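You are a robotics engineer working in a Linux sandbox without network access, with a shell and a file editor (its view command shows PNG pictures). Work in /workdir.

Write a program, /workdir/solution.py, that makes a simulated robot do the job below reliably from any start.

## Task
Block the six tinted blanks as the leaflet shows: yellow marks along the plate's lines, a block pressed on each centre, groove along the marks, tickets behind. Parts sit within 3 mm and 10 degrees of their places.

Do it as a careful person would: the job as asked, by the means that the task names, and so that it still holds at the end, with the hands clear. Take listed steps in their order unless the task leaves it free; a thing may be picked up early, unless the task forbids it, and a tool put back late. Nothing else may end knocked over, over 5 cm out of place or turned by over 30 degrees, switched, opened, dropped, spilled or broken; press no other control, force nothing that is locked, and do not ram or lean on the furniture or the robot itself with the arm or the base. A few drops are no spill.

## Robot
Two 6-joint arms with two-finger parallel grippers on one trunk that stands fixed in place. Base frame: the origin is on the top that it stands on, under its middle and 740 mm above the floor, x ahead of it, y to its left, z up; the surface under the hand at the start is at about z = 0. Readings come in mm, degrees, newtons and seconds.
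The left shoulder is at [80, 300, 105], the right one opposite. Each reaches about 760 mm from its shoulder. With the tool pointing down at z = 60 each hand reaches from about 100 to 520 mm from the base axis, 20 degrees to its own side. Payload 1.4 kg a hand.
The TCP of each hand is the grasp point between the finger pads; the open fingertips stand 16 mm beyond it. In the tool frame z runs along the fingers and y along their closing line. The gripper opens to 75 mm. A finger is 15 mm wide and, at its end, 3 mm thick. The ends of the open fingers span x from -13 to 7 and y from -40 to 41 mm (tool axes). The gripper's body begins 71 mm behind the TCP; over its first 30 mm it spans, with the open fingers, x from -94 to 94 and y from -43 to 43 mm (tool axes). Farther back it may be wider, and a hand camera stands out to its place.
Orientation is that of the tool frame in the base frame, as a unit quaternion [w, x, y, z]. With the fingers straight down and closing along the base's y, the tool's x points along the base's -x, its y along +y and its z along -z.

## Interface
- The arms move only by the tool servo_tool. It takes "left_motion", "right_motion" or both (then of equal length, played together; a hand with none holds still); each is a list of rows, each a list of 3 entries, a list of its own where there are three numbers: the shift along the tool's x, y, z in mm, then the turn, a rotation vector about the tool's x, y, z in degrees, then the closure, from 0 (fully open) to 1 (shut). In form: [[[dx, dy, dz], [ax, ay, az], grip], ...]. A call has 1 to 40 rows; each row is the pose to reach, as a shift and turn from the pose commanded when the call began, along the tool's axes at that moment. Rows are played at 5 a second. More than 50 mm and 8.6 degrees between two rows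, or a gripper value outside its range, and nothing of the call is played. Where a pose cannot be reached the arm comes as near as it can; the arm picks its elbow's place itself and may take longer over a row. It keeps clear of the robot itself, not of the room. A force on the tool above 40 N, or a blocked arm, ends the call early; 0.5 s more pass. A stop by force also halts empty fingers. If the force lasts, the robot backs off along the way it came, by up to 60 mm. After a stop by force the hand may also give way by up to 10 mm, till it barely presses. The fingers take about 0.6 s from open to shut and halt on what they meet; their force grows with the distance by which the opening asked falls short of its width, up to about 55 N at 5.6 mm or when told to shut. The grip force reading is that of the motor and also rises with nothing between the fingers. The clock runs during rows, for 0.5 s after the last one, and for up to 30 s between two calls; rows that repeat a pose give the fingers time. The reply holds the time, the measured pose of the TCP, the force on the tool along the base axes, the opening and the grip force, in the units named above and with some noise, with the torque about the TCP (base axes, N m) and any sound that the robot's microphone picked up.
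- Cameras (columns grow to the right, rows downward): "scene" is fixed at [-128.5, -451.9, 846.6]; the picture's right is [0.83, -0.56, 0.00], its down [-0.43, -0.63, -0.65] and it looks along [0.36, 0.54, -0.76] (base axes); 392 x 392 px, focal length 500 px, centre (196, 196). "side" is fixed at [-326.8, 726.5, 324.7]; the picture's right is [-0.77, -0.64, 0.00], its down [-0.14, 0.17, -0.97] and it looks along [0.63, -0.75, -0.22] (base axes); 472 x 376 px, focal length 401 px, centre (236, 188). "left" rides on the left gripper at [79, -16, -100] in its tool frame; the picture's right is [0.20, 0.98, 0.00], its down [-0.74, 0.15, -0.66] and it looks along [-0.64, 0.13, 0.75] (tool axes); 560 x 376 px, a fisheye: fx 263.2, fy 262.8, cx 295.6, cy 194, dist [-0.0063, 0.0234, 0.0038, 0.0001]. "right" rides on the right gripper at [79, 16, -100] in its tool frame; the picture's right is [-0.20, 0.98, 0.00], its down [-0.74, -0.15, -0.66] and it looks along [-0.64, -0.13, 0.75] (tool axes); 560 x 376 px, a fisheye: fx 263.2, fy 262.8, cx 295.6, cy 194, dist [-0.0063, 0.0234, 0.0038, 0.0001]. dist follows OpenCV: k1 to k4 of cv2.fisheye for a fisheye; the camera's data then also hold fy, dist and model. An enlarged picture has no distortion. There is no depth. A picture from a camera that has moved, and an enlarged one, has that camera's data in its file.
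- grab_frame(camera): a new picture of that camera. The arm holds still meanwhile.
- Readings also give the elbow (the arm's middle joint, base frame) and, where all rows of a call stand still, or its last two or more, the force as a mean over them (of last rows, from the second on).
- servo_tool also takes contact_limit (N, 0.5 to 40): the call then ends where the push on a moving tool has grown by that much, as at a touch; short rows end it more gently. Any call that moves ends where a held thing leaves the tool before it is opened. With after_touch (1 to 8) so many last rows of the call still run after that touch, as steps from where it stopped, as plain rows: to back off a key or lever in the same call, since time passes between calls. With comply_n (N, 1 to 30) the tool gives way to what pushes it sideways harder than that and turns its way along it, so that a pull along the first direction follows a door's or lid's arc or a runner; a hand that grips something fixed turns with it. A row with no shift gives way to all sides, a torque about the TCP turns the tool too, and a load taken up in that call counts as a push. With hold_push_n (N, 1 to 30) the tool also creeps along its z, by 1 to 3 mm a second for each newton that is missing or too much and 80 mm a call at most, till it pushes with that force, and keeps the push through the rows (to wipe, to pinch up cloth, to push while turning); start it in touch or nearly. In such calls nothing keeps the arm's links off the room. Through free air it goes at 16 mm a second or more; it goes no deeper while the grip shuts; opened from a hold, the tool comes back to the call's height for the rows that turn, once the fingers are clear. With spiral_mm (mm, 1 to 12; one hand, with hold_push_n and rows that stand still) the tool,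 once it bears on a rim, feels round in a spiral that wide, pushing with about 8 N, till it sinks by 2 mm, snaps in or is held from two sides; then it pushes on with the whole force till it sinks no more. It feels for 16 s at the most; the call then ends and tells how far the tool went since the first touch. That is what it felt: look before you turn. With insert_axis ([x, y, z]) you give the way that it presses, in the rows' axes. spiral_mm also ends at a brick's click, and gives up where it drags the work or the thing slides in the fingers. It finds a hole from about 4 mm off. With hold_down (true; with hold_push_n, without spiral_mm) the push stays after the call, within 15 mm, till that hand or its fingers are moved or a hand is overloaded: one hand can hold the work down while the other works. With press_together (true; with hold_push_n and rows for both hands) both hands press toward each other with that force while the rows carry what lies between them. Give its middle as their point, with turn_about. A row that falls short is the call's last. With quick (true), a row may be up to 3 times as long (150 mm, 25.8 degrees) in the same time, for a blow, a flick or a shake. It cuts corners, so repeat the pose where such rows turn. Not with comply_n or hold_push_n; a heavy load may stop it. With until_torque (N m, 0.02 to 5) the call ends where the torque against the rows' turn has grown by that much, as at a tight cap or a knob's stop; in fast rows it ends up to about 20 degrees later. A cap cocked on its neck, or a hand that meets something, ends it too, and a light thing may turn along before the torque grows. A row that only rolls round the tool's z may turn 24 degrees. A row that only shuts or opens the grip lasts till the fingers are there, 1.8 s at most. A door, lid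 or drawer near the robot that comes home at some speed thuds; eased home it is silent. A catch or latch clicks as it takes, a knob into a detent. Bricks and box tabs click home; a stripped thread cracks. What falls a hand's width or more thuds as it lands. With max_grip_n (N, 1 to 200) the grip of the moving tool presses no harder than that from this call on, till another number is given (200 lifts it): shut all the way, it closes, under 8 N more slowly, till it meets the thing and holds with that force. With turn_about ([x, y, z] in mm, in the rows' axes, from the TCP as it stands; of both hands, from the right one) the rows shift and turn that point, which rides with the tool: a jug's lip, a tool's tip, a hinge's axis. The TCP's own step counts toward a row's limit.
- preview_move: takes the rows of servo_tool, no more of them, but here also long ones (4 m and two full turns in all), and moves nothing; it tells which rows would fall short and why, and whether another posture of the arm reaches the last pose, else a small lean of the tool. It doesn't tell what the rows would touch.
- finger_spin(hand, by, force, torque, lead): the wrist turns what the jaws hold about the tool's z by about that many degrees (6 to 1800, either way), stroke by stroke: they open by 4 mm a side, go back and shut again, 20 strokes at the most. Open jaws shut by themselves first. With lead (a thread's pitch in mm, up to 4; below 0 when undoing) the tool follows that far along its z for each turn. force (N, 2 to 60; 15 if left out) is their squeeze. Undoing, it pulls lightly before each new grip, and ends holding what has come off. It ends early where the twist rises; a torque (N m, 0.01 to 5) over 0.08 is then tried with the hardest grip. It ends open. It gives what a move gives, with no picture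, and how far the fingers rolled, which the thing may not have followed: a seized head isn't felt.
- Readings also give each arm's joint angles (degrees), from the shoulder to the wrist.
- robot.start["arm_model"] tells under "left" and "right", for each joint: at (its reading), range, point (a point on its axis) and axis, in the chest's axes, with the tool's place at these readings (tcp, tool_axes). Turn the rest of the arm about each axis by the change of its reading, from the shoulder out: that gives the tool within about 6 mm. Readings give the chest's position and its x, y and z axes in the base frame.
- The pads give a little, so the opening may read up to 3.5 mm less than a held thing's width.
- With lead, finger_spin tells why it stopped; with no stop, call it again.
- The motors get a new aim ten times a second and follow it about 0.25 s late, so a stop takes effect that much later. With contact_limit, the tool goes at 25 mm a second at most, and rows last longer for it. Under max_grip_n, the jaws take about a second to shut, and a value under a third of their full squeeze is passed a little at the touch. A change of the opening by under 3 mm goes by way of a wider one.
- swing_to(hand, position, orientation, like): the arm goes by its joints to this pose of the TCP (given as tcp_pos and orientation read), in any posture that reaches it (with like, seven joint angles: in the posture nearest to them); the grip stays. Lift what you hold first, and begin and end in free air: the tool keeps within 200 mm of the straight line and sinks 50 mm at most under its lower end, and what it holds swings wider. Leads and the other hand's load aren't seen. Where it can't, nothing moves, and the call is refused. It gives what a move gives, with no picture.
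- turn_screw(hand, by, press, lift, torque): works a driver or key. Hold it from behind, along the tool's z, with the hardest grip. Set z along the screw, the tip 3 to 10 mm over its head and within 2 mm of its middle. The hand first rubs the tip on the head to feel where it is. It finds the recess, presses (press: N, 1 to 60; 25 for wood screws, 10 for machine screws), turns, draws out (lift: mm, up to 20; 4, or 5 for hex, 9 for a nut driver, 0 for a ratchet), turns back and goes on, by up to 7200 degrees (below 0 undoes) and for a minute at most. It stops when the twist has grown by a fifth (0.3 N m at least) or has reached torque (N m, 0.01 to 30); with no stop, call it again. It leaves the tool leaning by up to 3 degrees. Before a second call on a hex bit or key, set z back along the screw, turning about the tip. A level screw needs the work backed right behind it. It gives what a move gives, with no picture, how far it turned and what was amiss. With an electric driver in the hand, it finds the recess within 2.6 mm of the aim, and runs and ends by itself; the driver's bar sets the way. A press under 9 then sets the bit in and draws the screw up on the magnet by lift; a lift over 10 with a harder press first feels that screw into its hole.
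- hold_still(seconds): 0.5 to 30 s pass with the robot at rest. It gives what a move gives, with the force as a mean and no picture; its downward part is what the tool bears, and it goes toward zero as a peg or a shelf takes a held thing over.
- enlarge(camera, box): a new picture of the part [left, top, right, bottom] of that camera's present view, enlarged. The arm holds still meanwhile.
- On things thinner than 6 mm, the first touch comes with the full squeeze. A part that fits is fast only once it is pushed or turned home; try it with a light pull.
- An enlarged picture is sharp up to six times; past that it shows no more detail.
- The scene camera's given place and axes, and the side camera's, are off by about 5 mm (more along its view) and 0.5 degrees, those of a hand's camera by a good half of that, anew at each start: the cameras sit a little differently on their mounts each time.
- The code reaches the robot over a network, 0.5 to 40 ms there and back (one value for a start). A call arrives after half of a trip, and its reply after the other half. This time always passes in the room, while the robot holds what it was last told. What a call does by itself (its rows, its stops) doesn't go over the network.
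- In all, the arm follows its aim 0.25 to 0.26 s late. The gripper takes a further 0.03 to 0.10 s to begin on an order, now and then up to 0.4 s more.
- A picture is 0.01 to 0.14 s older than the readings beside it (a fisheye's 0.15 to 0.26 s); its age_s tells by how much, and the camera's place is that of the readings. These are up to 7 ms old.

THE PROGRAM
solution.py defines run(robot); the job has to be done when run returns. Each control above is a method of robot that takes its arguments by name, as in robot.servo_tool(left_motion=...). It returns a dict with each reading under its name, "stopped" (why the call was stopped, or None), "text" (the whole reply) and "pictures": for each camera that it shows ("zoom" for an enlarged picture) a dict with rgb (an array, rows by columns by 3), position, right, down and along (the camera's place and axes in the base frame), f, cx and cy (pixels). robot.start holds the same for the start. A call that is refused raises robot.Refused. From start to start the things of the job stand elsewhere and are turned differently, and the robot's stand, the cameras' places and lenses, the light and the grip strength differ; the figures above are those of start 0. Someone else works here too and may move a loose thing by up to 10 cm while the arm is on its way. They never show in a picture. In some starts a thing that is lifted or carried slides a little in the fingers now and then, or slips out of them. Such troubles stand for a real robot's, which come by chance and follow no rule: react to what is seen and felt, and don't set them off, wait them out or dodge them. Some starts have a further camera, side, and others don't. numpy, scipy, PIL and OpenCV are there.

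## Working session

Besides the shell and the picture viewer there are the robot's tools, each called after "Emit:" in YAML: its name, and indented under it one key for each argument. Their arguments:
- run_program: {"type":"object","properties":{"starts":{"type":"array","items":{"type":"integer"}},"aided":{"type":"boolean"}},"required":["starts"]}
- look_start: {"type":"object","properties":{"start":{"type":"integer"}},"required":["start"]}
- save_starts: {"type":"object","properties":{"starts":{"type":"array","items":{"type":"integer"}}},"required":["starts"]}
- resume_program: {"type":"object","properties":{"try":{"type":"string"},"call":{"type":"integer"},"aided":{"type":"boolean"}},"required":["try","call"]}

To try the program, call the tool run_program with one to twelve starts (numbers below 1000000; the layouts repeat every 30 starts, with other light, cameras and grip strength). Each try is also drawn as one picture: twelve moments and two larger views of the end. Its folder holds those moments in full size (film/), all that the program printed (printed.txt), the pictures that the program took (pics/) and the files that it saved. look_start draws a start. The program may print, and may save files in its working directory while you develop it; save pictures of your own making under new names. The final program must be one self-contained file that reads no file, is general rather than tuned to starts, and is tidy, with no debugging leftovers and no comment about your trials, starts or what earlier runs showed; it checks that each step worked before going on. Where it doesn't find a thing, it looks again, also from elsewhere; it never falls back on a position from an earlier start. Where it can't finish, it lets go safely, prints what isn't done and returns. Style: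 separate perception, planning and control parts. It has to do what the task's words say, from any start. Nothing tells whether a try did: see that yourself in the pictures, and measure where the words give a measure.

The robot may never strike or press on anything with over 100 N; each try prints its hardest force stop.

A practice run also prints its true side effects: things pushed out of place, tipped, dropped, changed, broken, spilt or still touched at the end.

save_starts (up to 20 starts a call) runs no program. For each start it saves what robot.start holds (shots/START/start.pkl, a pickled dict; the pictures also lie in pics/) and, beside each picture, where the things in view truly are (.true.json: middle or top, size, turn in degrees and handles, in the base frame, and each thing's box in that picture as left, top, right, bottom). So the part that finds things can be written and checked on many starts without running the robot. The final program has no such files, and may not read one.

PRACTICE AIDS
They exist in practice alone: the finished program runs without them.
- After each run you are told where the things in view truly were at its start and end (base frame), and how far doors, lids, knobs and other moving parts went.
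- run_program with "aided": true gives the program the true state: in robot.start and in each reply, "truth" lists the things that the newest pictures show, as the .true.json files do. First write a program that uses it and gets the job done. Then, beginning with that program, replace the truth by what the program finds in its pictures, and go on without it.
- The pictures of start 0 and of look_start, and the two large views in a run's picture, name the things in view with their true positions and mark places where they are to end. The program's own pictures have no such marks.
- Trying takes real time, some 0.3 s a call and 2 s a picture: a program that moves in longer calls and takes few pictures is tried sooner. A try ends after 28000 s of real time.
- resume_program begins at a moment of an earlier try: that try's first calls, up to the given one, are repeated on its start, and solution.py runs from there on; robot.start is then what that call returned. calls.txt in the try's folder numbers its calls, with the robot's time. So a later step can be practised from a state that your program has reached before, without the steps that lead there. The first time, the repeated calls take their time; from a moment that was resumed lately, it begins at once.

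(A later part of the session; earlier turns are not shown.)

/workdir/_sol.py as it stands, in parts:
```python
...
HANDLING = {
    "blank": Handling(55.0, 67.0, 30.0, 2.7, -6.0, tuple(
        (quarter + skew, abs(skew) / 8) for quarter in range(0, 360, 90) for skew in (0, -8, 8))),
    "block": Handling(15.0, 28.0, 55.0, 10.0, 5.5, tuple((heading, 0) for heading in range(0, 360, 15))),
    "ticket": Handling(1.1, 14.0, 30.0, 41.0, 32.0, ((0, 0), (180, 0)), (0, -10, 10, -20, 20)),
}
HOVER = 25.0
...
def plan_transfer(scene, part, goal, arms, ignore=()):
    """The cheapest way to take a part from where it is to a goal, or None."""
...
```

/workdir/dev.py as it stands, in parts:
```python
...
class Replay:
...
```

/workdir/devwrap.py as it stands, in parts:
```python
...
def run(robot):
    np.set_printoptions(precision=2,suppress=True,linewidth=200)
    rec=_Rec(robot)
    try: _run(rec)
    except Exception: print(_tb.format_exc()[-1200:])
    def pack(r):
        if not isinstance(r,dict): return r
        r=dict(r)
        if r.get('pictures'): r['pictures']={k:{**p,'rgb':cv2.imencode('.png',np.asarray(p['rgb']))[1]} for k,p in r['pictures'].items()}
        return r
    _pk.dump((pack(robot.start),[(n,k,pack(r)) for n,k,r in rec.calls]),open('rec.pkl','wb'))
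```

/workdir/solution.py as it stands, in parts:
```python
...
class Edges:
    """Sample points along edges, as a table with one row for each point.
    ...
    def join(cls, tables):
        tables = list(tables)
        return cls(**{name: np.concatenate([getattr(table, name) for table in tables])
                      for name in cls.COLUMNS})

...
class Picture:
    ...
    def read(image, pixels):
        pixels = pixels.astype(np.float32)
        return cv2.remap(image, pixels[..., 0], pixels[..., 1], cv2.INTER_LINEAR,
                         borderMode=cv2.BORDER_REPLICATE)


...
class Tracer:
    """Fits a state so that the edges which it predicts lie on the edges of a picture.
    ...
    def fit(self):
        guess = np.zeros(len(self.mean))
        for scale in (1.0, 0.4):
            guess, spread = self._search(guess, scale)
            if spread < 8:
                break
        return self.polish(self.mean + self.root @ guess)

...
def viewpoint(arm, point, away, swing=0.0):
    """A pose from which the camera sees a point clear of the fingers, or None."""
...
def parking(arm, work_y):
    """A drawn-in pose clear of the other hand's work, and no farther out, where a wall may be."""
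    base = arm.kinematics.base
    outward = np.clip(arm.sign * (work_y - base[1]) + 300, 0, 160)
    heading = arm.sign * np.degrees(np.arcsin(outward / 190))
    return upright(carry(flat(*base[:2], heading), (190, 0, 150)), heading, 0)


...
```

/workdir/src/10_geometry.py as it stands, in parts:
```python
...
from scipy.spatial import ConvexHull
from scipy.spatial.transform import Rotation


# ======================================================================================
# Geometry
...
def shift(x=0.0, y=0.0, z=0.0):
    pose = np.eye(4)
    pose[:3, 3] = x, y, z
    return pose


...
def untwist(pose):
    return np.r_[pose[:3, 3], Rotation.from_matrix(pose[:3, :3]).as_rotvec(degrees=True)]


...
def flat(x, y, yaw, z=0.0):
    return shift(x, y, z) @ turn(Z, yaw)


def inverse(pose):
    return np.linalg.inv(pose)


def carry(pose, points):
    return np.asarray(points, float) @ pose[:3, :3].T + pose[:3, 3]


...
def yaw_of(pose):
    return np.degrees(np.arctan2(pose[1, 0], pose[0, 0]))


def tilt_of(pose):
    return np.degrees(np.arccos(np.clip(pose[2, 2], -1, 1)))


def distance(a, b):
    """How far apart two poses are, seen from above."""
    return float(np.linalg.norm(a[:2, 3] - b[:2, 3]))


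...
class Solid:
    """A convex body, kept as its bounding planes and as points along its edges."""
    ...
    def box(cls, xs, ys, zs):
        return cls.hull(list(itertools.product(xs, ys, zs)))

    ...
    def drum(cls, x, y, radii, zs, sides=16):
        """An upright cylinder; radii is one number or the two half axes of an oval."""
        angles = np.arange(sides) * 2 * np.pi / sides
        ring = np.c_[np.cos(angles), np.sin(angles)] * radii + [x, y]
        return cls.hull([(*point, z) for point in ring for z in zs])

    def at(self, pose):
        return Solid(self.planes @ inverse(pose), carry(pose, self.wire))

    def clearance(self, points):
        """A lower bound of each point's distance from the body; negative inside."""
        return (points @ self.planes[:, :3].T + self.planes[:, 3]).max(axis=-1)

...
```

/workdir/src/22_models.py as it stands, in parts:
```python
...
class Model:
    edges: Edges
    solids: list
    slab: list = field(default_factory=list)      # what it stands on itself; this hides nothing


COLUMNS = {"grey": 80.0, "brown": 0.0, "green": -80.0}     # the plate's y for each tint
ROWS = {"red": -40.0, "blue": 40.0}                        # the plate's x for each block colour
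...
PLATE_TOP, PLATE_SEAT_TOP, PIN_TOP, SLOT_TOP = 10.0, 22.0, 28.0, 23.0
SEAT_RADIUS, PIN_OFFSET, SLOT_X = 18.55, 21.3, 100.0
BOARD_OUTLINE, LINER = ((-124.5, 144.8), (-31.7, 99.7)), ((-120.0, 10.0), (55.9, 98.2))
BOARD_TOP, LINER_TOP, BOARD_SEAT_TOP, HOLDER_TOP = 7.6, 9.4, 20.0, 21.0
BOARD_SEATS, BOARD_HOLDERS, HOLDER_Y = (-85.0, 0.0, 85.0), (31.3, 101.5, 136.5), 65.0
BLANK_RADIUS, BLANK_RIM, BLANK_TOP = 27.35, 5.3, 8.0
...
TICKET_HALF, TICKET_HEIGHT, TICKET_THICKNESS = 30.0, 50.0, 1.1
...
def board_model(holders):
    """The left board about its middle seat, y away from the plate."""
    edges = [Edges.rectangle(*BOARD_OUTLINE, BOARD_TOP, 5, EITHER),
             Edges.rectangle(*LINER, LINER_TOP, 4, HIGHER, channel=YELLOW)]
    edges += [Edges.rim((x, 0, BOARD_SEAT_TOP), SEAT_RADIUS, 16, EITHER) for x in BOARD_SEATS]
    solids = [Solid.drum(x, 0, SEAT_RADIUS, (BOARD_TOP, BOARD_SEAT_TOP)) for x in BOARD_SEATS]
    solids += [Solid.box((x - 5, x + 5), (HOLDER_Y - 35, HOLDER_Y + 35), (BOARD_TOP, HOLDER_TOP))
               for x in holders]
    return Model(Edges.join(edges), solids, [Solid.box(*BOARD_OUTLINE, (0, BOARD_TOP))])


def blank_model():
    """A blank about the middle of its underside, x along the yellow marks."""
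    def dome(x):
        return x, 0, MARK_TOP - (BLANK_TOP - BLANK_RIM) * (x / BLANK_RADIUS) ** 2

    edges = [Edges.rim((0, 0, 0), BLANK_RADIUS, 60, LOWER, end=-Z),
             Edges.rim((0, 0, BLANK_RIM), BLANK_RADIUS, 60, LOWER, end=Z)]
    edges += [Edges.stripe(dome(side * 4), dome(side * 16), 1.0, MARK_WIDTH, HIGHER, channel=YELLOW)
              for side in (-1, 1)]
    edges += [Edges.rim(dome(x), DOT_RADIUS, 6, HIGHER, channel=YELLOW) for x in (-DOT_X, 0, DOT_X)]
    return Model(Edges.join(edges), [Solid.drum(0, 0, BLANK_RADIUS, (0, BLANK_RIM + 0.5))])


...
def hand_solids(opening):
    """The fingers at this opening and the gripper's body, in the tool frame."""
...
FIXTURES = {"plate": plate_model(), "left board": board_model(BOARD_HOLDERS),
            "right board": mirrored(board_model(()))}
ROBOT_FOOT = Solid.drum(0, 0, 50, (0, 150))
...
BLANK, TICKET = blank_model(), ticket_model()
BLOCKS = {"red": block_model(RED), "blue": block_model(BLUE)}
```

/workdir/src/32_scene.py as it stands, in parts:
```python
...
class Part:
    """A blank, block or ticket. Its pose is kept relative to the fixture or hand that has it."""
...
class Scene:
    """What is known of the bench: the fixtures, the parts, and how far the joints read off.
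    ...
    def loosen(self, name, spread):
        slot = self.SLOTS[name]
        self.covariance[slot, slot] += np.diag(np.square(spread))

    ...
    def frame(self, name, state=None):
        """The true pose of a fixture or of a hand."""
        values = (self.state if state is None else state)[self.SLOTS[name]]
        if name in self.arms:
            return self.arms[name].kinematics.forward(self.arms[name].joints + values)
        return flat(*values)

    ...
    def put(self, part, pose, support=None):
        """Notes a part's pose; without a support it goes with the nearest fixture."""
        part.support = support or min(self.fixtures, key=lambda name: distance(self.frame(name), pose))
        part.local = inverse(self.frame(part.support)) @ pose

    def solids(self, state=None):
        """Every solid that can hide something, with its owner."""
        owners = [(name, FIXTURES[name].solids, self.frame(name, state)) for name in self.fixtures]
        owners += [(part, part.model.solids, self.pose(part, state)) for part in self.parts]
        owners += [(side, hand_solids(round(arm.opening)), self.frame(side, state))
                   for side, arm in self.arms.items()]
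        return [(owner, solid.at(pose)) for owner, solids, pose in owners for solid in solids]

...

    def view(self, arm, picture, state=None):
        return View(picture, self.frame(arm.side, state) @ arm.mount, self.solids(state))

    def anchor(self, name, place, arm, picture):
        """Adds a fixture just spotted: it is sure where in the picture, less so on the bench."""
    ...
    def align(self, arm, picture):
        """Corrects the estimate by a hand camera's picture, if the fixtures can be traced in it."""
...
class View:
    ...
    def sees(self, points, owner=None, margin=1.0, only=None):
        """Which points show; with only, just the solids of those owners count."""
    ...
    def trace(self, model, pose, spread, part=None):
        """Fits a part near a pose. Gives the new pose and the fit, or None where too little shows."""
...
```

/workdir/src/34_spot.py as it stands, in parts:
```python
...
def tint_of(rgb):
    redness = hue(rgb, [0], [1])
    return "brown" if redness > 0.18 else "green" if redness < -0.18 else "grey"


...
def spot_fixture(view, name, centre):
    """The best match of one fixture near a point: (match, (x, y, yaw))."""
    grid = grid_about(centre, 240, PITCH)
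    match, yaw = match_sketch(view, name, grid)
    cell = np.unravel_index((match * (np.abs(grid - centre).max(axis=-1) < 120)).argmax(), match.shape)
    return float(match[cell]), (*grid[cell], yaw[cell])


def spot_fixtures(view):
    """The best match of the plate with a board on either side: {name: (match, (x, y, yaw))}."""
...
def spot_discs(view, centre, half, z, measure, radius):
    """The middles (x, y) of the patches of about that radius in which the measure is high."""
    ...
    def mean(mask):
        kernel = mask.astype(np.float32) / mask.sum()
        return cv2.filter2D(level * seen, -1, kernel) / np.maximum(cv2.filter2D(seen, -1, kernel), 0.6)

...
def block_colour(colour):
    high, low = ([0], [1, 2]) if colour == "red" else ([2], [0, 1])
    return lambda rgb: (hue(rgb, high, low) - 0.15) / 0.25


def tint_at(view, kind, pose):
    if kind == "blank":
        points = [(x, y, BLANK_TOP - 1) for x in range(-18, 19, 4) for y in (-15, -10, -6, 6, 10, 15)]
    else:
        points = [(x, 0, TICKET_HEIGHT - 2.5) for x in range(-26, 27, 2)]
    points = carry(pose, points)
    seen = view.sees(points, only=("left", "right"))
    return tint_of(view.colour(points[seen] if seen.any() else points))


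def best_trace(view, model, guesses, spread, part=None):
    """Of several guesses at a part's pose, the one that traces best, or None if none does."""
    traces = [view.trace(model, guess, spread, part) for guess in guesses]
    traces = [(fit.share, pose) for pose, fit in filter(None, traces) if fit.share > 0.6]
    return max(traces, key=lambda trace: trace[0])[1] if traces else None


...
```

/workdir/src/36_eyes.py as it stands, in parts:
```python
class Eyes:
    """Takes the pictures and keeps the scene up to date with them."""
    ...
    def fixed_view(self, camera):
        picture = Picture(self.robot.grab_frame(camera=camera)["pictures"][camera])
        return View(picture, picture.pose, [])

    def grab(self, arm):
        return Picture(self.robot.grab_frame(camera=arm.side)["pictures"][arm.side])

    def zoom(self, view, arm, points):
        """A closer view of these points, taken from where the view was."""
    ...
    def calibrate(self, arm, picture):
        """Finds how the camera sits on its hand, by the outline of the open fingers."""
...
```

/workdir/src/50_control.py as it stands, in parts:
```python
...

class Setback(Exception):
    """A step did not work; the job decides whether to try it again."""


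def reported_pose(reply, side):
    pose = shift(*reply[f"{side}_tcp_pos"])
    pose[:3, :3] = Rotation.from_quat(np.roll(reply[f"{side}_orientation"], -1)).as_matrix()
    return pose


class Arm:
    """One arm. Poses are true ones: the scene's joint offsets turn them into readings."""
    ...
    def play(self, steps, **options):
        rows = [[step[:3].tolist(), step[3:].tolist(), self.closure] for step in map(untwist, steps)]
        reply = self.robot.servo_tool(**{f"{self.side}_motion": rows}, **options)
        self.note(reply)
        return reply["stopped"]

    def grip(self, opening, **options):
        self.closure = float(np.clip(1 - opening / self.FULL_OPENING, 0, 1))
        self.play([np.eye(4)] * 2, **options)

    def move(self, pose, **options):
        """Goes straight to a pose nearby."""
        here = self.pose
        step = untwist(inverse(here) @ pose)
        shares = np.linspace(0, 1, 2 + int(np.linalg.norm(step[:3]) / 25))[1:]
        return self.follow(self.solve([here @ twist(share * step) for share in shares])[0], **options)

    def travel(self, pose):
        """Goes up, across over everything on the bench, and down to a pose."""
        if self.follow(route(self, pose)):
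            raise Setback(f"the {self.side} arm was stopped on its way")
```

```bash
cd /workdir && python3 - <<'E'
s=open('src/34_spot.py').read()
a=s.index("def tint_at");
s=s[:a]+'''def tint_at(view, kind, pose):
    if kind == "blank":
        points = [(x, y, BLANK_TOP - 1) for x in range(-18, 19, 4) for y in (-17, -13, 13, 17)]
    else:
        points = [(x, 0, TICKET_HEIGHT - 3) for x in range(-26, 27, 2)]
    points = carry(pose, points)
    seen = view.sees(points, only=("left", "right"))
    return tint_of(view.colour(points[seen] if seen.any() else points))


def best_trace(view, model, guesses, spread, part=None):
    """The pose that traces best from several guesses, or None if none of them does."""
    traces = [view.trace(model, guess, spread, part) for guess in guesses]
    traces = [(fit.share, pose) for pose, fit in filter(None, traces) if fit.share > 0.6]
    return max(traces, key=lambda trace: trace[0])[1] if traces else None
'''
open('src/34_spot.py','w').write(s)

s=open('src/32_scene.py').read()
s=s.replace('''    def view(self, arm''','''    def floors(self, points):
        """The height of whatever would bear a part at each (x, y)."""
        heights = np.zeros(len(points))
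        for solid in self.obstacles(but=[part for part in self.parts if part.kind != "blank"]):
            top = solid.wire[:, 2].max()
            over = solid.clearance(np.c_[points, np.full(len(points), top - 1)]) < 0
            heights[over] = np.maximum(heights[over], top)
        return heights

    def view(self, arm''')
open('src/32_scene.py','w').write(s)

s=open('src/22_models.py').read()
s=s.replace("return Model(Edges.join(edges), solids, [Solid.box(*BOARD_OUTLINE, (0, BOARD_TOP))])","slabs = [Solid.box(*BOARD_OUTLINE, (0, BOARD_TOP)), Solid.box(*LINER, (0, LINER_TOP))]\n    return Model(Edges.join(edges), solids, slabs)")
s=s.replace("[Solid.drum(0, 0, BLANK_RADIUS, (0, BLANK_RIM + 0.5))])","[Solid.drum(0, 0, BLANK_RADIUS, (0, BLANK_RIM))],\n                 [Solid.drum(0, 0, 12, (0, BLANK_TOP), sides=8)])")
s=s.replace("# what it stands on itself; this hides nothing","# more of its body, which hides nothing")
open('src/22_models.py','w').write(s)
s=open('src/32_scene.py').read()
a=s.index("    def solids(self");b=s.index("    def floors")
s=s[:a]+'''    def things(self, state=None):
        """Each fixture and part with its model and pose."""
        return ([(name, FIXTURES[name], self.frame(name, state)) for name in self.fixtures]
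                + [(part, part.model, self.pose(part, state)) for part in self.parts])

    def solids(self, state=None):
        """Every solid that can hide something, with its owner."""
        solids = [(owner, solid.at(pose)) for owner, model, pose in self.things(state)
                  for solid in model.solids]
        for side, arm in self.arms.items():
            pose = self.frame(side, state)
            solids += [(side, solid.at(pose)) for solid in hand_solids(round(arm.opening))]
        return solids

    def obstacles(self, but):
        """What a hand must keep clear of, but for the parts named."""
        feet = [ROBOT_FOOT.at(shift(*arm.kinematics.base[:2])) for arm in self.arms.values()]
        return [ROBOT_FOOT, *feet] + [solid.at(pose) for owner, model, pose in self.things()
                                      if owner not in but for solid in model.solids + model.slab]

'''+s[b:]
open('src/32_scene.py','w').write(s)
s=open('src/50_control.py').read()
a=s.index("class Setback");b=s.index("def reported_pose")
sb=s[a:b];open('src/50_control.py','w').write(s[:a]+s[b:])
s=open('src/10_geometry.py').read()
s=s.replace("from scipy.spatial.transform import Rotation\n\n\n","from scipy.spatial.transform import Rotation\n\n\n"+sb)
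open('src/10_geometry.py','w').write(s)
E
cat >> src/36_eyes.py <<'E'

    def look(self, arm):
        """A view by a hand's camera, with the hand's true pose brought up to date."""
        for _ in range(2):
            picture = self.grab(arm)
            if self.scene.align(arm, picture):
                return self.scene.view(arm, picture)
            self.scene.loosen(arm.side, np.full(6, 1.0))
        raise Setback(f"the {arm.side} camera cannot make out the plate or a board")

    def close_on(self, view, arm, things):
        """A close view of some (model, pose) pairs."""
        return self.zoom(view, arm, np.concatenate([carry(pose, model.edges.point) for model, pose in things]))

    def follow(self, arm, *parts):
        """Looks, and measures anew these parts, held or standing. Each has to be near its place."""
        view = self.look(arm)
        close = self.close_on(view, arm, [(part.model, self.scene.pose(part)) for part in parts])
        for part in parts:
            if not self.measure(close, part):
                raise Setback(f"the {part} is not where it was")

    def measure(self, view, part):
        held = part.support in self.scene.arms
        spreads = HELD_SPREADS if held else [STANDING_SPREADS[part.kind]]
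        before = self.scene.pose(part)
        for spread in spreads:
            pose = best_trace(view, part.model, [before], spread, part)
            if pose is not None:
                standing = flat(*pose[:2, 3], yaw_of(pose), before[2, 3])
                self.scene.put(part, pose if held else standing, part.support)
                return True
        return False

    def discover(self, view, arm, centre, half):
        """Adds to the scene the parts that stand within half of a point and are not yet known."""
        searches = [("blank", None, BLANK, darkness, BLANK_RADIUS, BLANK_RIM)]
        searches += [("block", colour, model, block_colour(colour), 11, 7) for colour, model in BLOCKS.items()]
        for kind, colour, model, measure, radius, height in searches:
            for spot in spot_discs(view, centre, half, 22, measure, radius):
                for point in self.footings(view, np.r_[spot, 22], height):
                    if self.is_known(kind, point, 1.2 * radius):
                        break
                    guesses = [flat(*point[:2], yaw, point[2]) for yaw in range(0, 180, 30)]
                    if self.identify(view, arm, kind, colour, model, guesses):
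                        break
        for name, local in TICKET_STANDS:
            if name in self.scene.fixtures:
                pose = self.scene.frame(name) @ local
                shows = view.sees(carry(pose, [(x, 0, 45) for x in (-25, 0, 25)]), only=self.scene.arms)
                if distance(pose, shift(*centre)) < half and shows.all():
                    if not self.is_known("ticket", pose[:3, 3], 15):
                        self.identify(view, arm, "ticket", None, TICKET, [pose])

    def footings(self, view, spot, height):
        """Where a part could stand that shows at a spot, this high over its underside."""
        levels = np.arange(31.0, -1, -0.5)
        shares = (levels + height - view.eye[2]) / (spot[2] - view.eye[2])
        points = view.eye[:2] + shares[:, None] * (spot - view.eye)[:2]
        floors = self.scene.floors(points)
        return np.c_[points, floors][(floors >= levels) & (floors < levels + 0.5)]

    def is_known(self, kind, point, within):
        return any(distance(self.scene.pose(part), shift(*point)) < within
                   for part in self.scene.parts if part.kind == kind)

    def identify(self, view, arm, kind, colour, model, guesses):
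        """Looks closely at a place, and adds the part if it is there."""
        close = self.close_on(view, arm, [(model, guesses[0])])
        pose = best_trace(close, model, guesses, np.multiply(STANDING_SPREADS[kind], (1, 1, 1, 1, 1, 1.5)))
        if pose is None:
            return False
        part = Part(kind, colour or tint_at(close, kind, pose), model, "plate", pose)
        self.scene.put(part, flat(*pose[:2, 3], yaw_of(pose), guesses[0][2, 3]))
        self.scene.parts.append(part)
        view.solids += [(part, solid.at(pose)) for solid in model.solids]
        return True
E
python3 - <<'E'
s=open('/workdir/src/36_eyes.py').read()
s='''

# How far a part may be from where it is thought to be, along and about its own axes.
STANDING_SPREADS = {"blank": (3, 3, 0.6, 0.5, 0.5, 8), "block": (3, 3, 0.6, 0.5, 0.5, 8),
                    "ticket": (1.5, 1, 0.8, 3, 0.5, 1)}
HELD_SPREADS = [(1.5, 1.5, 1.5, 3, 3, 3), (5, 5, 5, 9, 9, 9)]
TICKET_STANDS = ([("left board", flat(x, HOLDER_Y, -90, BOARD_TOP)) for x in BOARD_HOLDERS]
                 + [("plate", flat(SLOT_X, y, -90, PLATE_TOP)) for y in COLUMNS.values()])
'''+s
open('/workdir/src/36_eyes.py','w').write(s)
E
cat > src/60_handle.py <<'E'


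class Handler:
    """Picks up and sets down parts, steering each step by the hand's camera."""

    def __init__(self, scene, eyes):
        self.scene, self.eyes = scene, eyes

    def pick(self, part, plan):
        arm, how = plan.arm, HANDLING[part.kind]

        def grasp(height=0.0):
            return shift(z=height) @ self.scene.pose(part) @ plan.grip

        arm.set_opening(how.opening)
        arm.travel(grasp(HOVER))
        self.eyes.follow(arm, part)
        arm.move(grasp(HOVER - 6))
        for _ in range(3):
            arm.move(grasp(), pace=0.4)
            self.eyes.follow(arm, part)
            miss = arm.pose[:3, 3] - grasp()[:3, 3]
            if np.linalg.norm(miss[:2]) < 2.0 and abs(miss[2]) < 1.3:
                break
        arm.grip(0, max_grip_n=how.squeeze)
        if abs(arm.opening - how.width + 1) > 4.5:
            raise Setback(f"the fingers missed the {part}")
        self.scene.put(part, self.scene.pose(part), arm.side)
        part.local[1, 3] -= carry(part.local, (0, 0, how.contact))[1]
        arm.move(shift(z=HOVER) @ arm.pose, pace=0.4)

    def steer(self, arm, goal, height, tolerance, base=None):
        """Brings the held part to a height over its goal, looking after each move."""
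        part = arm.load
        for _ in range(6):
            arm.move(shift(z=height) @ goal() @ inverse(part.local), pace=0.4)
            self.eyes.follow(arm, *filter(None, (part, base)))
            miss = untwist(inverse(shift(z=height) @ goal()) @ self.scene.pose(part))
            if (np.abs(miss) < tolerance).all():
                return
        if (np.abs(miss) > 2 * np.array(tolerance)).any():
            raise Setback(f"the {part} could not be steered over its place")

    def place(self, arm, goal, base=None):
        part = arm.load
        arm.travel(shift(z=HOVER) @ goal() @ inverse(part.local))
        self.eyes.follow(arm, *filter(None, (part, base)))
        {"blank": self.seat, "block": self.stick, "ticket": self.slot}[part.kind](arm, goal, base)
        self.release(arm)

    def seat(self, arm, goal, base):
        """Lowers a blank between its pins."""
        part = arm.load
        self.steer(arm, goal, PIN_TOP - PLATE_SEAT_TOP + 3, (0.9, 0.9, 2, 3, 3, 2.5))
        arm.move(shift(z=-0.7) @ goal() @ inverse(part.local), pace=0.15)
        self.eyes.follow(arm, part)

    def stick(self, arm, goal, base):
        """Presses a block onto its blank."""
        part = arm.load
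        self.steer(arm, goal, 4, (1.0, 1.0, 1.5, 3, 3, 2.5), base)
        arm.move(goal() @ inverse(part.local), pace=0.15)
        self.eyes.follow(arm, part, base)
        arm.press(15, 2.0)
        self.eyes.follow(arm, part, base)

    def slot(self, arm, goal, base):
        """Slides a ticket into its slot."""
        part = arm.load
        self.steer(arm, goal, SLOT_TOP - PLATE_TOP + 3, (0.9, 0.5, 1.5, 3, 3, 0.8))
        arm.move(shift(z=SLOT_TOP - PLATE_TOP - 4) @ goal() @ inverse(part.local), pace=0.15)
        self.eyes.follow(arm, part)
        arm.move(shift(z=0.5) @ goal() @ inverse(part.local), pace=0.15, contact_limit=12)
        self.eyes.follow(arm, part)

    def release(self, arm):
        part = arm.load
        pose = self.scene.pose(part)
        arm.grip(HANDLING[part.kind].opening)
        self.scene.put(part, pose)
        arm.move(shift(z=HOVER) @ arm.pose, pace=0.5)
E
python3 - <<'E'
s=open('/workdir/src/50_control.py').read()
a=s.index("    def grip(self");b=s.index("    def move(")
s=s[:a]+'''    def set_opening(self, opening):
        """The fingers take this opening during the next move."""
        self.closure = float(np.clip(1 - opening / self.FULL_OPENING, 0, 1))

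    def grip(self, opening, **options):
        self.set_opening(opening)
        self.play([np.eye(4)] * 3, **options)

    def press(self, force, seconds, **options):
        """Pushes straight down with a force."""
        down = (-self.pose[2, :3]).tolist()
        self.play([np.eye(4)] * round(5 * seconds), hold_push_n=force, insert_axis=down, **options)

'''+s[b:]
open('/workdir/src/50_control.py','w').write(s)
E
cat > src/70_job.py <<'E'


# ======================================================================================
# The job
# ======================================================================================

@dataclass(eq=False)
class Place:
    """Where a part is to end, in the plate's frame. A block's place lies on a blank's."""

    kind: str
    colour: str
    local: np.ndarray
    base: object = None


def leaflet_steps():
    """The places, in the leaflet's order: blanks, red blocks, blue blocks, tickets."""
    seats = {row: [Place("blank", tint, flat(x, y, 90, PLATE_SEAT_TOP)) for tint, y in COLUMNS.items()]
             for row, x in ROWS.items()}
    blocks = [[Place("block", row, shift(z=BLANK_TOP) @ seat.local, seat) for seat in seats[row]]
              for row in ROWS]
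    tickets = [Place("ticket", tint, flat(SLOT_X, y, -90, PLATE_TOP)) for tint, y in COLUMNS.items()]
    return [seats["red"] + seats["blue"], *blocks, tickets]


class Job:
    STOCK = {"blank": 6, "block": 6, "ticket": 3}

    def __init__(self, robot):
        self.scene = Scene()
        self.arms = [Arm(robot, side, self.scene) for side in ("left", "right")]
        self.eyes = Eyes(robot, self.scene)
        self.handler = Handler(self.scene, self.eyes)
        self.steps = leaflet_steps()
        self.active, self.span = None, (0.0, 0.0)

    def engage(self, arm):
        """Parks the other arm before this one goes to work."""
        if arm is not self.active:
            other = next(other for other in self.arms if other is not arm)
            other.travel(parking(other, self.span[other.side == "left"]))
            self.active = arm

    def view_from_above(self, point, away=330, swing=0):
        """Brings a camera over a point; gives its arm."""
        for arm in sorted(self.arms, key=lambda arm: arm.sign * (point[1] < -80)):
            pose = viewpoint(arm, point, away, swing)
            if pose is not None:
                self.engage(arm)
                arm.set_opening(arm.FULL_OPENING)
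                arm.travel(pose)
                return arm
        raise Setback("no camera can be brought there")

    def survey(self):
        rough = spot_fixtures(self.eyes.fixed_view("scene"))
        self.span = rough["right board"][1][1] - 80, rough["plate"][1][1] + 80
        self.arms.sort(key=lambda arm: arm.side)
        for name in ("plate", "right board", "left board"):
            place = rough[name][1]
            middle = carry(flat(*place), FIXTURES[name].slab[0].wire.mean(axis=0))
            arm = self.arms[name == "right board" and middle[1] < -100]
            self.engage(arm)
            arm.travel(viewpoint(arm, middle, 330))
            picture = self.eyes.grab(arm)
            if not arm.calibrated:
                self.eyes.calibrate(arm, picture)
            _, place = spot_fixture(self.scene.view(arm, picture), name, place[:2])
            self.scene.anchor(name, place, arm, picture)
            self.scene.align(arm, picture)
            if name != "plate":
                self.eyes.discover(self.scene.view(arm, picture), arm, middle[:2], 170)
                for dx in (80, -60):
                    point = middle + (dx, 0, 0)
                    arm.travel(viewpoint(arm, point, 260))
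                    self.eyes.discover(self.eyes.look(arm), arm, middle[:2], 170)

    def occupant(self, place):
        pose = self.scene.frame("plate") @ place.local
        return next((part for part in self.scene.parts
                     if part.kind == place.kind and distance(self.scene.pose(part), pose) < 10), None)

    def goal(self, place):
        if place.base:
            return self.scene.pose(self.occupant(place.base)) @ shift(z=BLANK_TOP)
        return self.scene.frame("plate") @ place.local

    def work(self):
        self.survey()
        for step in self.steps:
            while places := [place for place in step if not self.occupant(place)]:
                parts = [part for part in self.scene.parts if part.support != "plate"
                         and (part.kind, part.colour) in {(p.kind, p.colour) for p in places}]
                plans = [[plan_transfer(self.scene, part, self.goal(place), self.arms,
                                        [self.occupant(place.base)] if place.base else [])
                          if part.colour == place.colour else None for place in places] for part in parts]
                pairs = zip(*linear_sum_assignment([[plan.cost ** 2 if plan else 1e6 for plan in row] for row in plans]))
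                i, j = min(pairs, key=lambda ij: plans[ij[0]][ij[1]].cost + 5 * (plans[ij[0]][ij[1]].arm is not self.active))
                part, place, plan = parts[i], places[j], plans[i][j]
                self.engage(plan.arm)
                self.handler.pick(part, plan)
                self.handler.place(plan.arm, lambda: self.goal(place) @ plan.flip, place.base and self.occupant(place.base))
                pose = self.scene.pose(part)
                self.scene.put(part, flat(*pose[:2, 3], yaw_of(pose), place.local[2, 3]), "plate")
                self.eyes.follow(plan.arm, part)


def run(robot):
    Job(robot).work()
E
cat > devlog.py <<'E'


# ---- development log
_LOG=[]
def _f(v,n=1): return '['+' '.join(f'{x:.{n}f}' for x in np.ravel(v))+']'
def _log(*a): _LOG.append(' '.join(map(str,a)))
def _wrap(cls,name,after=None,before=None):
    f=getattr(cls,name)
    def g(self,*a,**k):
        if before: before(self,*a,**k)
        try: r=f(self,*a,**k)
        except Setback as e:
            if not getattr(e,'seen',0): _log('!! setback',e); e.seen=1
            raise
        if after: after(self,r,*a,**k)
        return r
    setattr(cls,name,g)
_G={'goal':None,'n':lambda:0,'fit':None}
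def _ncall(o): 
    r=o.robot; return len(r.calls) if 'calls' in r.__dict__ else r.i
def _pf(self,r): _G['fit']=r
_pol=Tracer.polish
def _polish(self,s): r=_pol(self,s); _G['fit']=r; return r
Tracer.polish=_polish
_wrap(Scene,'align',lambda s,r,arm,p:_G.update(al=f"al {_G['fit'].share:.2f}/{len(_G['fit'].found)}") or (r or _log('  align failed',_G['al'])))
def _meas(s,r,v,part):
    P=s.scene.pose(part);t=f"   #{_ncall(s)} {_G['al']} {part} {_G['fit'].share:.2f}/{len(_G['fit'].found)} d{_f(_G['fit'].state)}"
    if part.support in s.scene.arms and _G['goal']:
        a=s.scene.arms[part.support];t+=f" miss{_f(untwist(inverse(_G['goal']())@P))} F{_f(a.force,0)} w{a.opening}"
    elif _G.get('grip') is not None:
        a=_G['arm'];t+=f" hand{_f(np.r_[(a.pose-P@_G['grip'])[:3,3],untwist(inverse(P@_G['grip'])@a.pose)[3:]])}"
    elif _G['goal']: t+=f" at{_f(untwist(inverse(_G['goal']())@P))}"
    _log(t)
_wrap(Eyes,'measure',_meas)
_wrap(Eyes,'identify',lambda s,r,v,a,k,c,m,g:_log('  id',f'#{_ncall(s)}',k,c,_f(g[0][:3,3],0),s.scene.parts[-1].colour if r else 'NO',f"{_G['fit'].share:.2f}" if _G['fit'] else ''))
_wrap(Eyes,'calibrate',lambda s,r,a,p:_log('cal',a.side,a.calibrated,_f(_G['fit'].state),f"{_G['fit'].share:.2f}"))
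_wrap(Handler,'pick',lambda s,r,p,pl:(_log('  gripped w',pl.arm.opening),_G.update(grip=None)),lambda s,p,pl:(_G.update(goal=None,grip=pl.grip,arm=pl.arm),_log(f"PICK #{_ncall(pl.arm)}",p,pl.arm.side,f"lean {180-tilt_of(pl.grip):.0f} cost {pl.cost:.1f}",_f(s.scene.pose(p)[:3,3],0))))
_wrap(Handler,'place',None,lambda s,a,g,*b:_G.update(goal=g))
_wrap(Handler,'release',None,lambda s,a,*b:_log('  release'))
_wrap(Arm,'play',lambda s,r,st,**k:(r or 'hold_push_n' in k) and _log(f'  #{_ncall(s)} play',{a:b for a,b in k.items() if a!='insert_axis'},r,_f(s.force,0)))
E
sed -i 's|^    _pk.dump((pack|    open("log.txt","w").write("\\n".join(_LOG)+"\\n")\n    _pk.dump((pack|' devwrap.py
cat > build.sh <<'E'
#!/bin/bash
cd /workdir; cat src/*.py $1 devlog.py devwrap.py > solution.py; python3 -c "import ast;ast.parse(open('solution.py').read())"; python3 -m pyflakes solution.py 2>/dev/null | grep -v "redefinition\|unused"
E
./build.sh
cat > t8.py <<'E'
from dev import *
exec(open('x1.py').read())
class FR:
    def __init__(s): pass
    def enlarge(s,camera,box):
        p=dict(CUR[0]);n=560;k=n/(box[2]-box[0])
        # fake zoom: crop of the fisheye
        M=np.array([[k,0,-k*box[0]+k/2-.5],[0,k,-k*box[1]+k/2-.5]]);p['rgb']=cv2.warpAffine(p['rgb'],M,(n,n),flags=cv2.INTER_CUBIC);p['f']*=k;p['fy']*=k;p['cx']=(p['cx']-box[0])*k;p['cy']=(p['cy']-box[1])*k
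        return {'pictures':{'zoom':p}}
CUR=[None];rp=Replay(13)
def hook(scene,arm,pic,name,zs):
    CUR[0]=[c for c in rp.C[:rp.i] if c[0]=='grab_frame'][-1][2]['pictures'][arm.side];e=Eyes(FR(),scene)
    e.discover(scene.view(arm,pic),arm,scene.frame(name)[:2,3],170);print([(str(p),p.support[0],p.local[:3,3].round().tolist()) for p in scene.parts[N[0]:]]);N[0]=len(scene.parts)
N=[0];run(rp,hook)
E
python3 t8.py
```

```text
[]
p 0.5 1; [('grey blank', 'l', [-85.0, 0.0, 20.0]), ('brown blank', 'l', [1.0, -0.0, 20.0]), ('green blank', 'l', [86.0, 0.0, 20.0]), ('red block', 'l', [-115.0, 70.0, 9.0]), ('red block', 'l', [-55.0, 78.0, 9.0]), ('red block', 'l', [-10.0, 77.0, 9.0]), ('green ticket', 'l', [32.0, 65.0, 8.0]), ('grey ticket', 'l', [101.0, 64.0, 8.0]), ('grey ticket', 'l', [137.0, 65.0, 8.0])]
l 0.43 1; []
l 0 1; []
l 0 1; []
l 0 1; [('brown blank', 'r', [-85.0, 0.0, 20.0]), ('green blank', 'r', [0.0, 0.0, 20.0]), ('grey blank', 'r', [85.0, 0.0, 20.0]), ('blue block', 'r', [-101.0, -77.0, 9.0]), ('blue block', 'r', [-55.0, -77.0, 9.0]), ('blue block', 'r', [-10.0, -77.0, 9.0])]
r 0.41 1; []
r 0 1; []
r 0 1; []
r 0 1; 
```

Emit:
run_program:
  starts: [2]

```text
start 2: the program ran to its end; ended at 10 s after 5 calls; force stops 0; side effects: none; picture: runs/013_start2/film.png
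truly, at the start (base frame, mm): tinted blank middle [259.0, 359.0, 24.0], turned -48.0 degrees; edging block middle [234.0, 434.0, 16.0], turned -83.0 degrees; tinted blank middle [359.0, -35.0, 24.0], turned -143.0 degrees; edging block middle [170.0, -102.0, 16.0], turned -93.0 degrees; job ticket middle [436.0, 448.0, 33.0], turned -83.0 degrees; tinted blank middle [189.0, -26.0, 24.0], turned -13.0 degrees; edging block middle [279.0, 440.0, 16.0], turned -83.0 degrees; tinted blank middle [343.0, 371.0, 24.0], turned -108.0 degrees; edging block middle [215.0, -104.0, 16.0], turned -93.0 degrees; job ticket middle [471.0, 453.0, 33.0], turned -83.0 degrees; tinted blank middle [428.0, 382.0, 24.0], turned -23.0 degrees; edging block middle [324.0, 446.0, 16.0], turned -83.0 degrees; tinted blank middle [274.0, -31.0, 24.0], turned -73.0 degrees; edging block middle [260.0, -107.0, 16.0], turned -93.0 degrees; job ticket middle [367.0, 439.0, 33.0], turned -83.0 degrees; left frame hinge middle [366.0, -316.0, 42.0], turned to 0.0 degrees (shut 0.0, open 80.0)
truly, at the end (base frame, mm): tinted blank middle [259.0, 359.0, 24.0], turned -48.0 degrees; edging block middle [234.0, 434.0, 16.0], turned -83.0 degrees; tinted blank middle [359.0, -35.0, 24.0], turned -143.0 degrees; edging block middle [170.0, -102.0, 16.0], turned -93.0 degrees; job ticket middle [436.0, 448.0, 33.0], turned -83.0 degrees; tinted blank middle [189.0, -26.0, 24.0], turned -13.0 degrees; edging block middle [279.0, 440.0, 16.0], turned -83.0 degrees; tinted blank middle [343.0, 371.0, 24.0], turned -108.0 degrees; edging block middle [215.0, -104.0, 16.0], turned -93.0 degrees; job ticket middle [471.0, 453.0, 33.0], turned -83.0 degrees; tinted blank middle [428.0, 382.0, 24.0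], turned -23.0 degrees; edging block middle [324.0, 446.0, 16.0], turned -83.0 degrees; tinted blank middle [274.0, -31.0, 24.0], turned -73.0 degrees; edging block middle [260.0, -107.0, 16.0], turned -93.0 degrees; job ticket middle [367.0, 439.0, 33.0], turned -83.0 degrees; right frame hinge middle [366.0, -454.0, 42.0], turned to 0.0 degrees (shut 0.0, open 80.0)
truly, parts that move: left frame hinge turns from 0 (shut) to 80 (open) degrees: 0 at the start, 0 to 0 on the way, 0 at the end; teal right temple turns from 0 (shut) to 89 (open) degrees: 0 at the start, 0 to 0 on the way, 0 at the end; right frame hinge turns from 0 (shut) to 80 (open) degrees: 0 at the start, 0 to 0 on the way, 0 at the end
Traceback (most recent call last):
  File "solution.py", line 1575, in run
    try: _run(rec)
         ~~~~^^^^^
  File "solution.py", line 1515, in run
    Job(robot).work()
    ~~~~~~~~~~~~~~~^^
  File "solution.py", line 1495, in work
    self.survey()
    ~~~~~~~~~~~^^
  File "solution.py", line 1468, in survey
    arm = self.arms[name == "right board" and middle[1] < -100]
          ~~~~~~~~~^^^^^^^^^^^^^^^^^^^^^^^^^^^^^^^^^^^^^^^^^^^^
TypeError: list indices must be integers or slices, not numpy.bool
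```

```bash
cd /workdir && ls && wc -l src/*.py && cat build.sh && cat src/10_geometry.py
```

```text
_sol.py
ba.py
ba2.pkl
ba2.py
ba3.pkl
ba3.py
ba4.py
build.sh
cam.py
camlib.py
dev.py
devlog.py
devwrap.py
find1.py
g1.py
g2.py
g3.py
h1.py
h2.py
j1.py
kin.py
kinlib.py
mont.py
pics
plates.pkl
reach.py
runs
shots
show.py
solution.py
src
start0
t1.py
t2.py
t3.py
t4.py
t5.py
t6.py
t7.py
t8.py
tab.py
v
views.pkl
x1.py
xlib.py
  212 src/10_geometry.py
   84 src/20_edges.py
  138 src/22_models.py
  193 src/30_trace.py
  180 src/32_scene.py
  146 src/34_spot.py
  121 src/36_eyes.py
  143 src/40_plan.py
  107 src/50_control.py
   81 src/60_handle.py
  110 src/70_job.py
 1515 total
#!/bin/bash
cd /workdir; cat src/*.py $1 devlog.py devwrap.py > solution.py; python3 -c "import ast;ast.parse(open('solution.py').read())"; python3 -m pyflakes solution.py 2>/dev/null | grep -v "redefinition\|unused"
"""Block six tinted lens blanks on the blocking plate, as the leaflet shows.

The arms' readings are off by millimetres and degrees, so every grasp and every placing is
steered by the hand camera: edge models of the plate, the boards, the parts and the fingers are
traced in each picture. Lengths are in mm, angles in degrees, poses are 4 x 4 matrices.
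"""
import itertools
from dataclasses import dataclass, field
from functools import lru_cache

import cv2
import numpy as np
from scipy import ndimage
from scipy.optimize import linear_sum_assignment
from scipy.spatial import ConvexHull
from scipy.spatial.transform import Rotation


class Setback(Exception):
    """A step did not work; the job decides whether to try it again."""


# ======================================================================================
# Geometry
# ======================================================================================

X, Y, Z = np.eye(3)


def shift(x=0.0, y=0.0, z=0.0):
    pose = np.eye(4)
    pose[:3, 3] = x, y, z
    return pose


def twist(vector):
    """The pose with the shift vector[:3] and the rotation vector vector[3:]."""
    pose = shift(*vector[:3])
    pose[:3, :3] = cv2.Rodrigues(np.radians(np.asarray(vector[3:6], float)))[0]
    return pose


def untwist(pose):
    return np.r_[pose[:3, 3], Rotation.from_matrix(pose[:3, :3]).as_rotvec(degrees=True)]


def turn(axis, degrees):
    return twist(np.r_[0, 0, 0, axis * degrees])


def flat(x, y, yaw, z=0.0):
    return shift(x, y, z) @ turn(Z, yaw)


def inverse(pose):
    return np.linalg.inv(pose)


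def carry(pose, points):
    return np.asarray(points, float) @ pose[:3, :3].T + pose[:3, 3]


def unit(vectors):
    vectors = np.asarray(vectors, float)
    return vectors / np.maximum(np.linalg.norm(vectors, axis=-1, keepdims=True), 1e-9)


def wrap(degrees, period=360.0):
    return (degrees + period / 2) % period - period / 2


def yaw_of(pose):
    return np.degrees(np.arctan2(pose[1, 0], pose[0, 0]))


def tilt_of(pose):
    return np.degrees(np.arccos(np.clip(pose[2, 2], -1, 1)))


def distance(a, b):
    """How far apart two poses are, seen from above."""
    return float(np.linalg.norm(a[:2, 3] - b[:2, 3]))


@dataclass
class Solid:
    """A convex body, kept as its bounding planes and as points along its edges."""

    planes: np.ndarray
    wire: np.ndarray

    @classmethod
    def hull(cls, corners):
        corners = np.array(corners, float)
        planes = np.unique(ConvexHull(corners).equations.round(4), axis=0)
        touching = (np.abs(corners @ planes[:, :3].T + planes[:, 3]) < 0.05).astype(int)
        pairs = corners[np.argwhere(np.triu(touching @ touching.T >= 2, 1))]
        wire = [np.linspace(a, b, 2 + int(np.linalg.norm(b - a) / 6)) for a, b in pairs]
        return cls(planes, np.unique(np.concatenate(wire), axis=0))

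    @classmethod
    def box(cls, xs, ys, zs):
        return cls.hull(list(itertools.product(xs, ys, zs)))

    @classmethod
    def drum(cls, x, y, radii, zs, sides=16):
        """An upright cylinder; radii is one number or the two half axes of an oval."""
        angles = np.arange(sides) * 2 * np.pi / sides
        ring = np.c_[np.cos(angles), np.sin(angles)] * radii + [x, y]
        return cls.hull([(*point, z) for point in ring for z in zs])

    def at(self, pose):
        return Solid(self.planes @ inverse(pose), carry(pose, self.wire))

    def clearance(self, points):
        """A lower bound of each point's distance from the body; negative inside."""
        return (points @ self.planes[:, :3].T + self.planes[:, 3]).max(axis=-1)

    def gap(self, other):
        return min(self.clearance(other.wire).min(), other.clearance(self.wire).min())

    def hides(self, eye, points, margin):
        """Whether the body, grown by the margin, lies between the eye and each point."""
        start = self.planes[:, :3] @ eye + self.planes[:, 3] - margin
        slope = (points - eye) @ self.planes[:, :3].T
        slope = np.where(np.abs(slope) < 1e-9, 1e-9, slope)
        crossing = -start / slope
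        enters = np.where(slope < 0, crossing, 0.0).max(axis=-1)
        leaves = np.where(slope > 0, crossing, 1.0).min(axis=-1)
        return enters < np.minimum(leaves, 1.0)


class Kinematics:
    """Forward and inverse kinematics of one arm, for many postures at a time."""

    JOINTS = [0, 1, 3, 4, 5, 6]
    ELBOW, WRIST_PITCH, ROLL = 2, 3, 5

    def __init__(self, start, side):
        model = start["arm_model"][side]
        chest = np.eye(4)
        chest[:3, :3] = np.array(start["chest axes"]).T
        chest[:3, 3] = start["chest position"]
        self.rest = np.array(model["at"])[self.JOINTS]
        self.limits = np.array(model["range"])[self.JOINTS]
        self.points = carry(chest, model["point"])[self.JOINTS]
        self.axes = unit(np.array(model["axis"])[self.JOINTS] @ chest[:3, :3].T)
        tool = shift(*model["tcp"])
        tool[:3, :3] = Rotation.from_matrix(np.array(model["tool_axes"]).T).as_matrix()
        self.tool = chest @ tool
        self.base = self.points[0]

    def _links(self, joints):
        """The motion of each link away from the rest posture."""
        angles = np.radians(joints - self.rest)
        motion, links = np.eye(4), []
        for k, (point, axis) in enumerate(zip(self.points, self.axes)):
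            cross = np.cross(np.eye(3), axis)
            angle = angles[..., k, None, None]
            spin = np.eye(3) + np.sin(angle) * cross + (1 - np.cos(angle)) * (cross @ cross)
            step = np.zeros(spin.shape[:-2] + (4, 4))
            step[..., :3, :3], step[..., :3, 3], step[..., 3, 3] = spin, point - spin @ point, 1
            motion = motion @ step
            links.append(motion)
        return links

    def forward(self, joints):
        return self._links(np.asarray(joints, float))[-1] @ self.tool

    def azimuth(self, point):
        offset = np.asarray(point)[..., :2] - self.base[:2]
        return np.degrees(np.arctan2(offset[..., 1], offset[..., 0]))

    def _seed(self, poses):
        heading = self.azimuth(poses[:, :3, 3] - 150 * poses[:, :3, 2])
        facing = np.degrees(np.arctan2(-poses[:, 0, 1], poses[:, 1, 1]))
        joints = np.tile(self.rest, (len(poses), 1))
        joints[:, 0] = heading * np.sign(self.axes[0, 2])
        joints[:, self.ROLL] = wrap(facing - heading) * np.sign(self.axes[self.ROLL, 2])
        return joints

    def solve(self, poses, offsets=0.0, seed=None):
        """Joint readings for a stack of poses, and how far each stays from the joints' ends.

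        That margin is negative for a pose out of reach.
        """
        poses = np.reshape(poses, (-1, 4, 4))
        joints = self._seed(poses) if seed is None else np.tile(seed, (len(poses), 1))
        lever = 200.0
        for _ in range(25):
            links = self._links(joints)
            tool = links[-1] @ self.tool
            spin = Rotation.from_matrix(poses[:, :3, :3] @ tool[:, :3, :3].transpose(0, 2, 1))
            error = np.c_[poses[:, :3, 3] - tool[:, :3, 3], lever * spin.as_rotvec()]
            miss = np.linalg.norm(error, axis=1)
            if miss.max() < 0.01:
                break
            columns = []
            for link, point, axis in zip(links, self.points, self.axes):
                direction = link[:, :3, :3] @ axis
                pivot = link[:, :3, :3] @ point + link[:, :3, 3]
                columns.append(np.c_[np.cross(direction, tool[:, :3, 3] - pivot), lever * direction])
            rates = np.stack(columns, axis=1)
            normal = rates @ rates.transpose(0, 2, 1) + 4.0 * np.eye(6)
            step = np.degrees(np.linalg.solve(normal, rates @ error[..., None])[..., 0])
            joints = joints + step * np.minimum(1, 25 / (np.abs(step).max(axis=1) + 1e-9))[:, None]
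            joints[:, self.ELBOW] = np.clip(joints[:, self.ELBOW], *self.limits[self.ELBOW])
        joints = joints - offsets
        joints[:, self.ROLL] = wrap(joints[:, self.ROLL])
        room = np.minimum(joints - self.limits[:, 0], self.limits[:, 1] - joints)
        room[:, self.ELBOW] /= 4
        return joints, np.where(miss < 0.3, room.min(axis=1), -miss)
```

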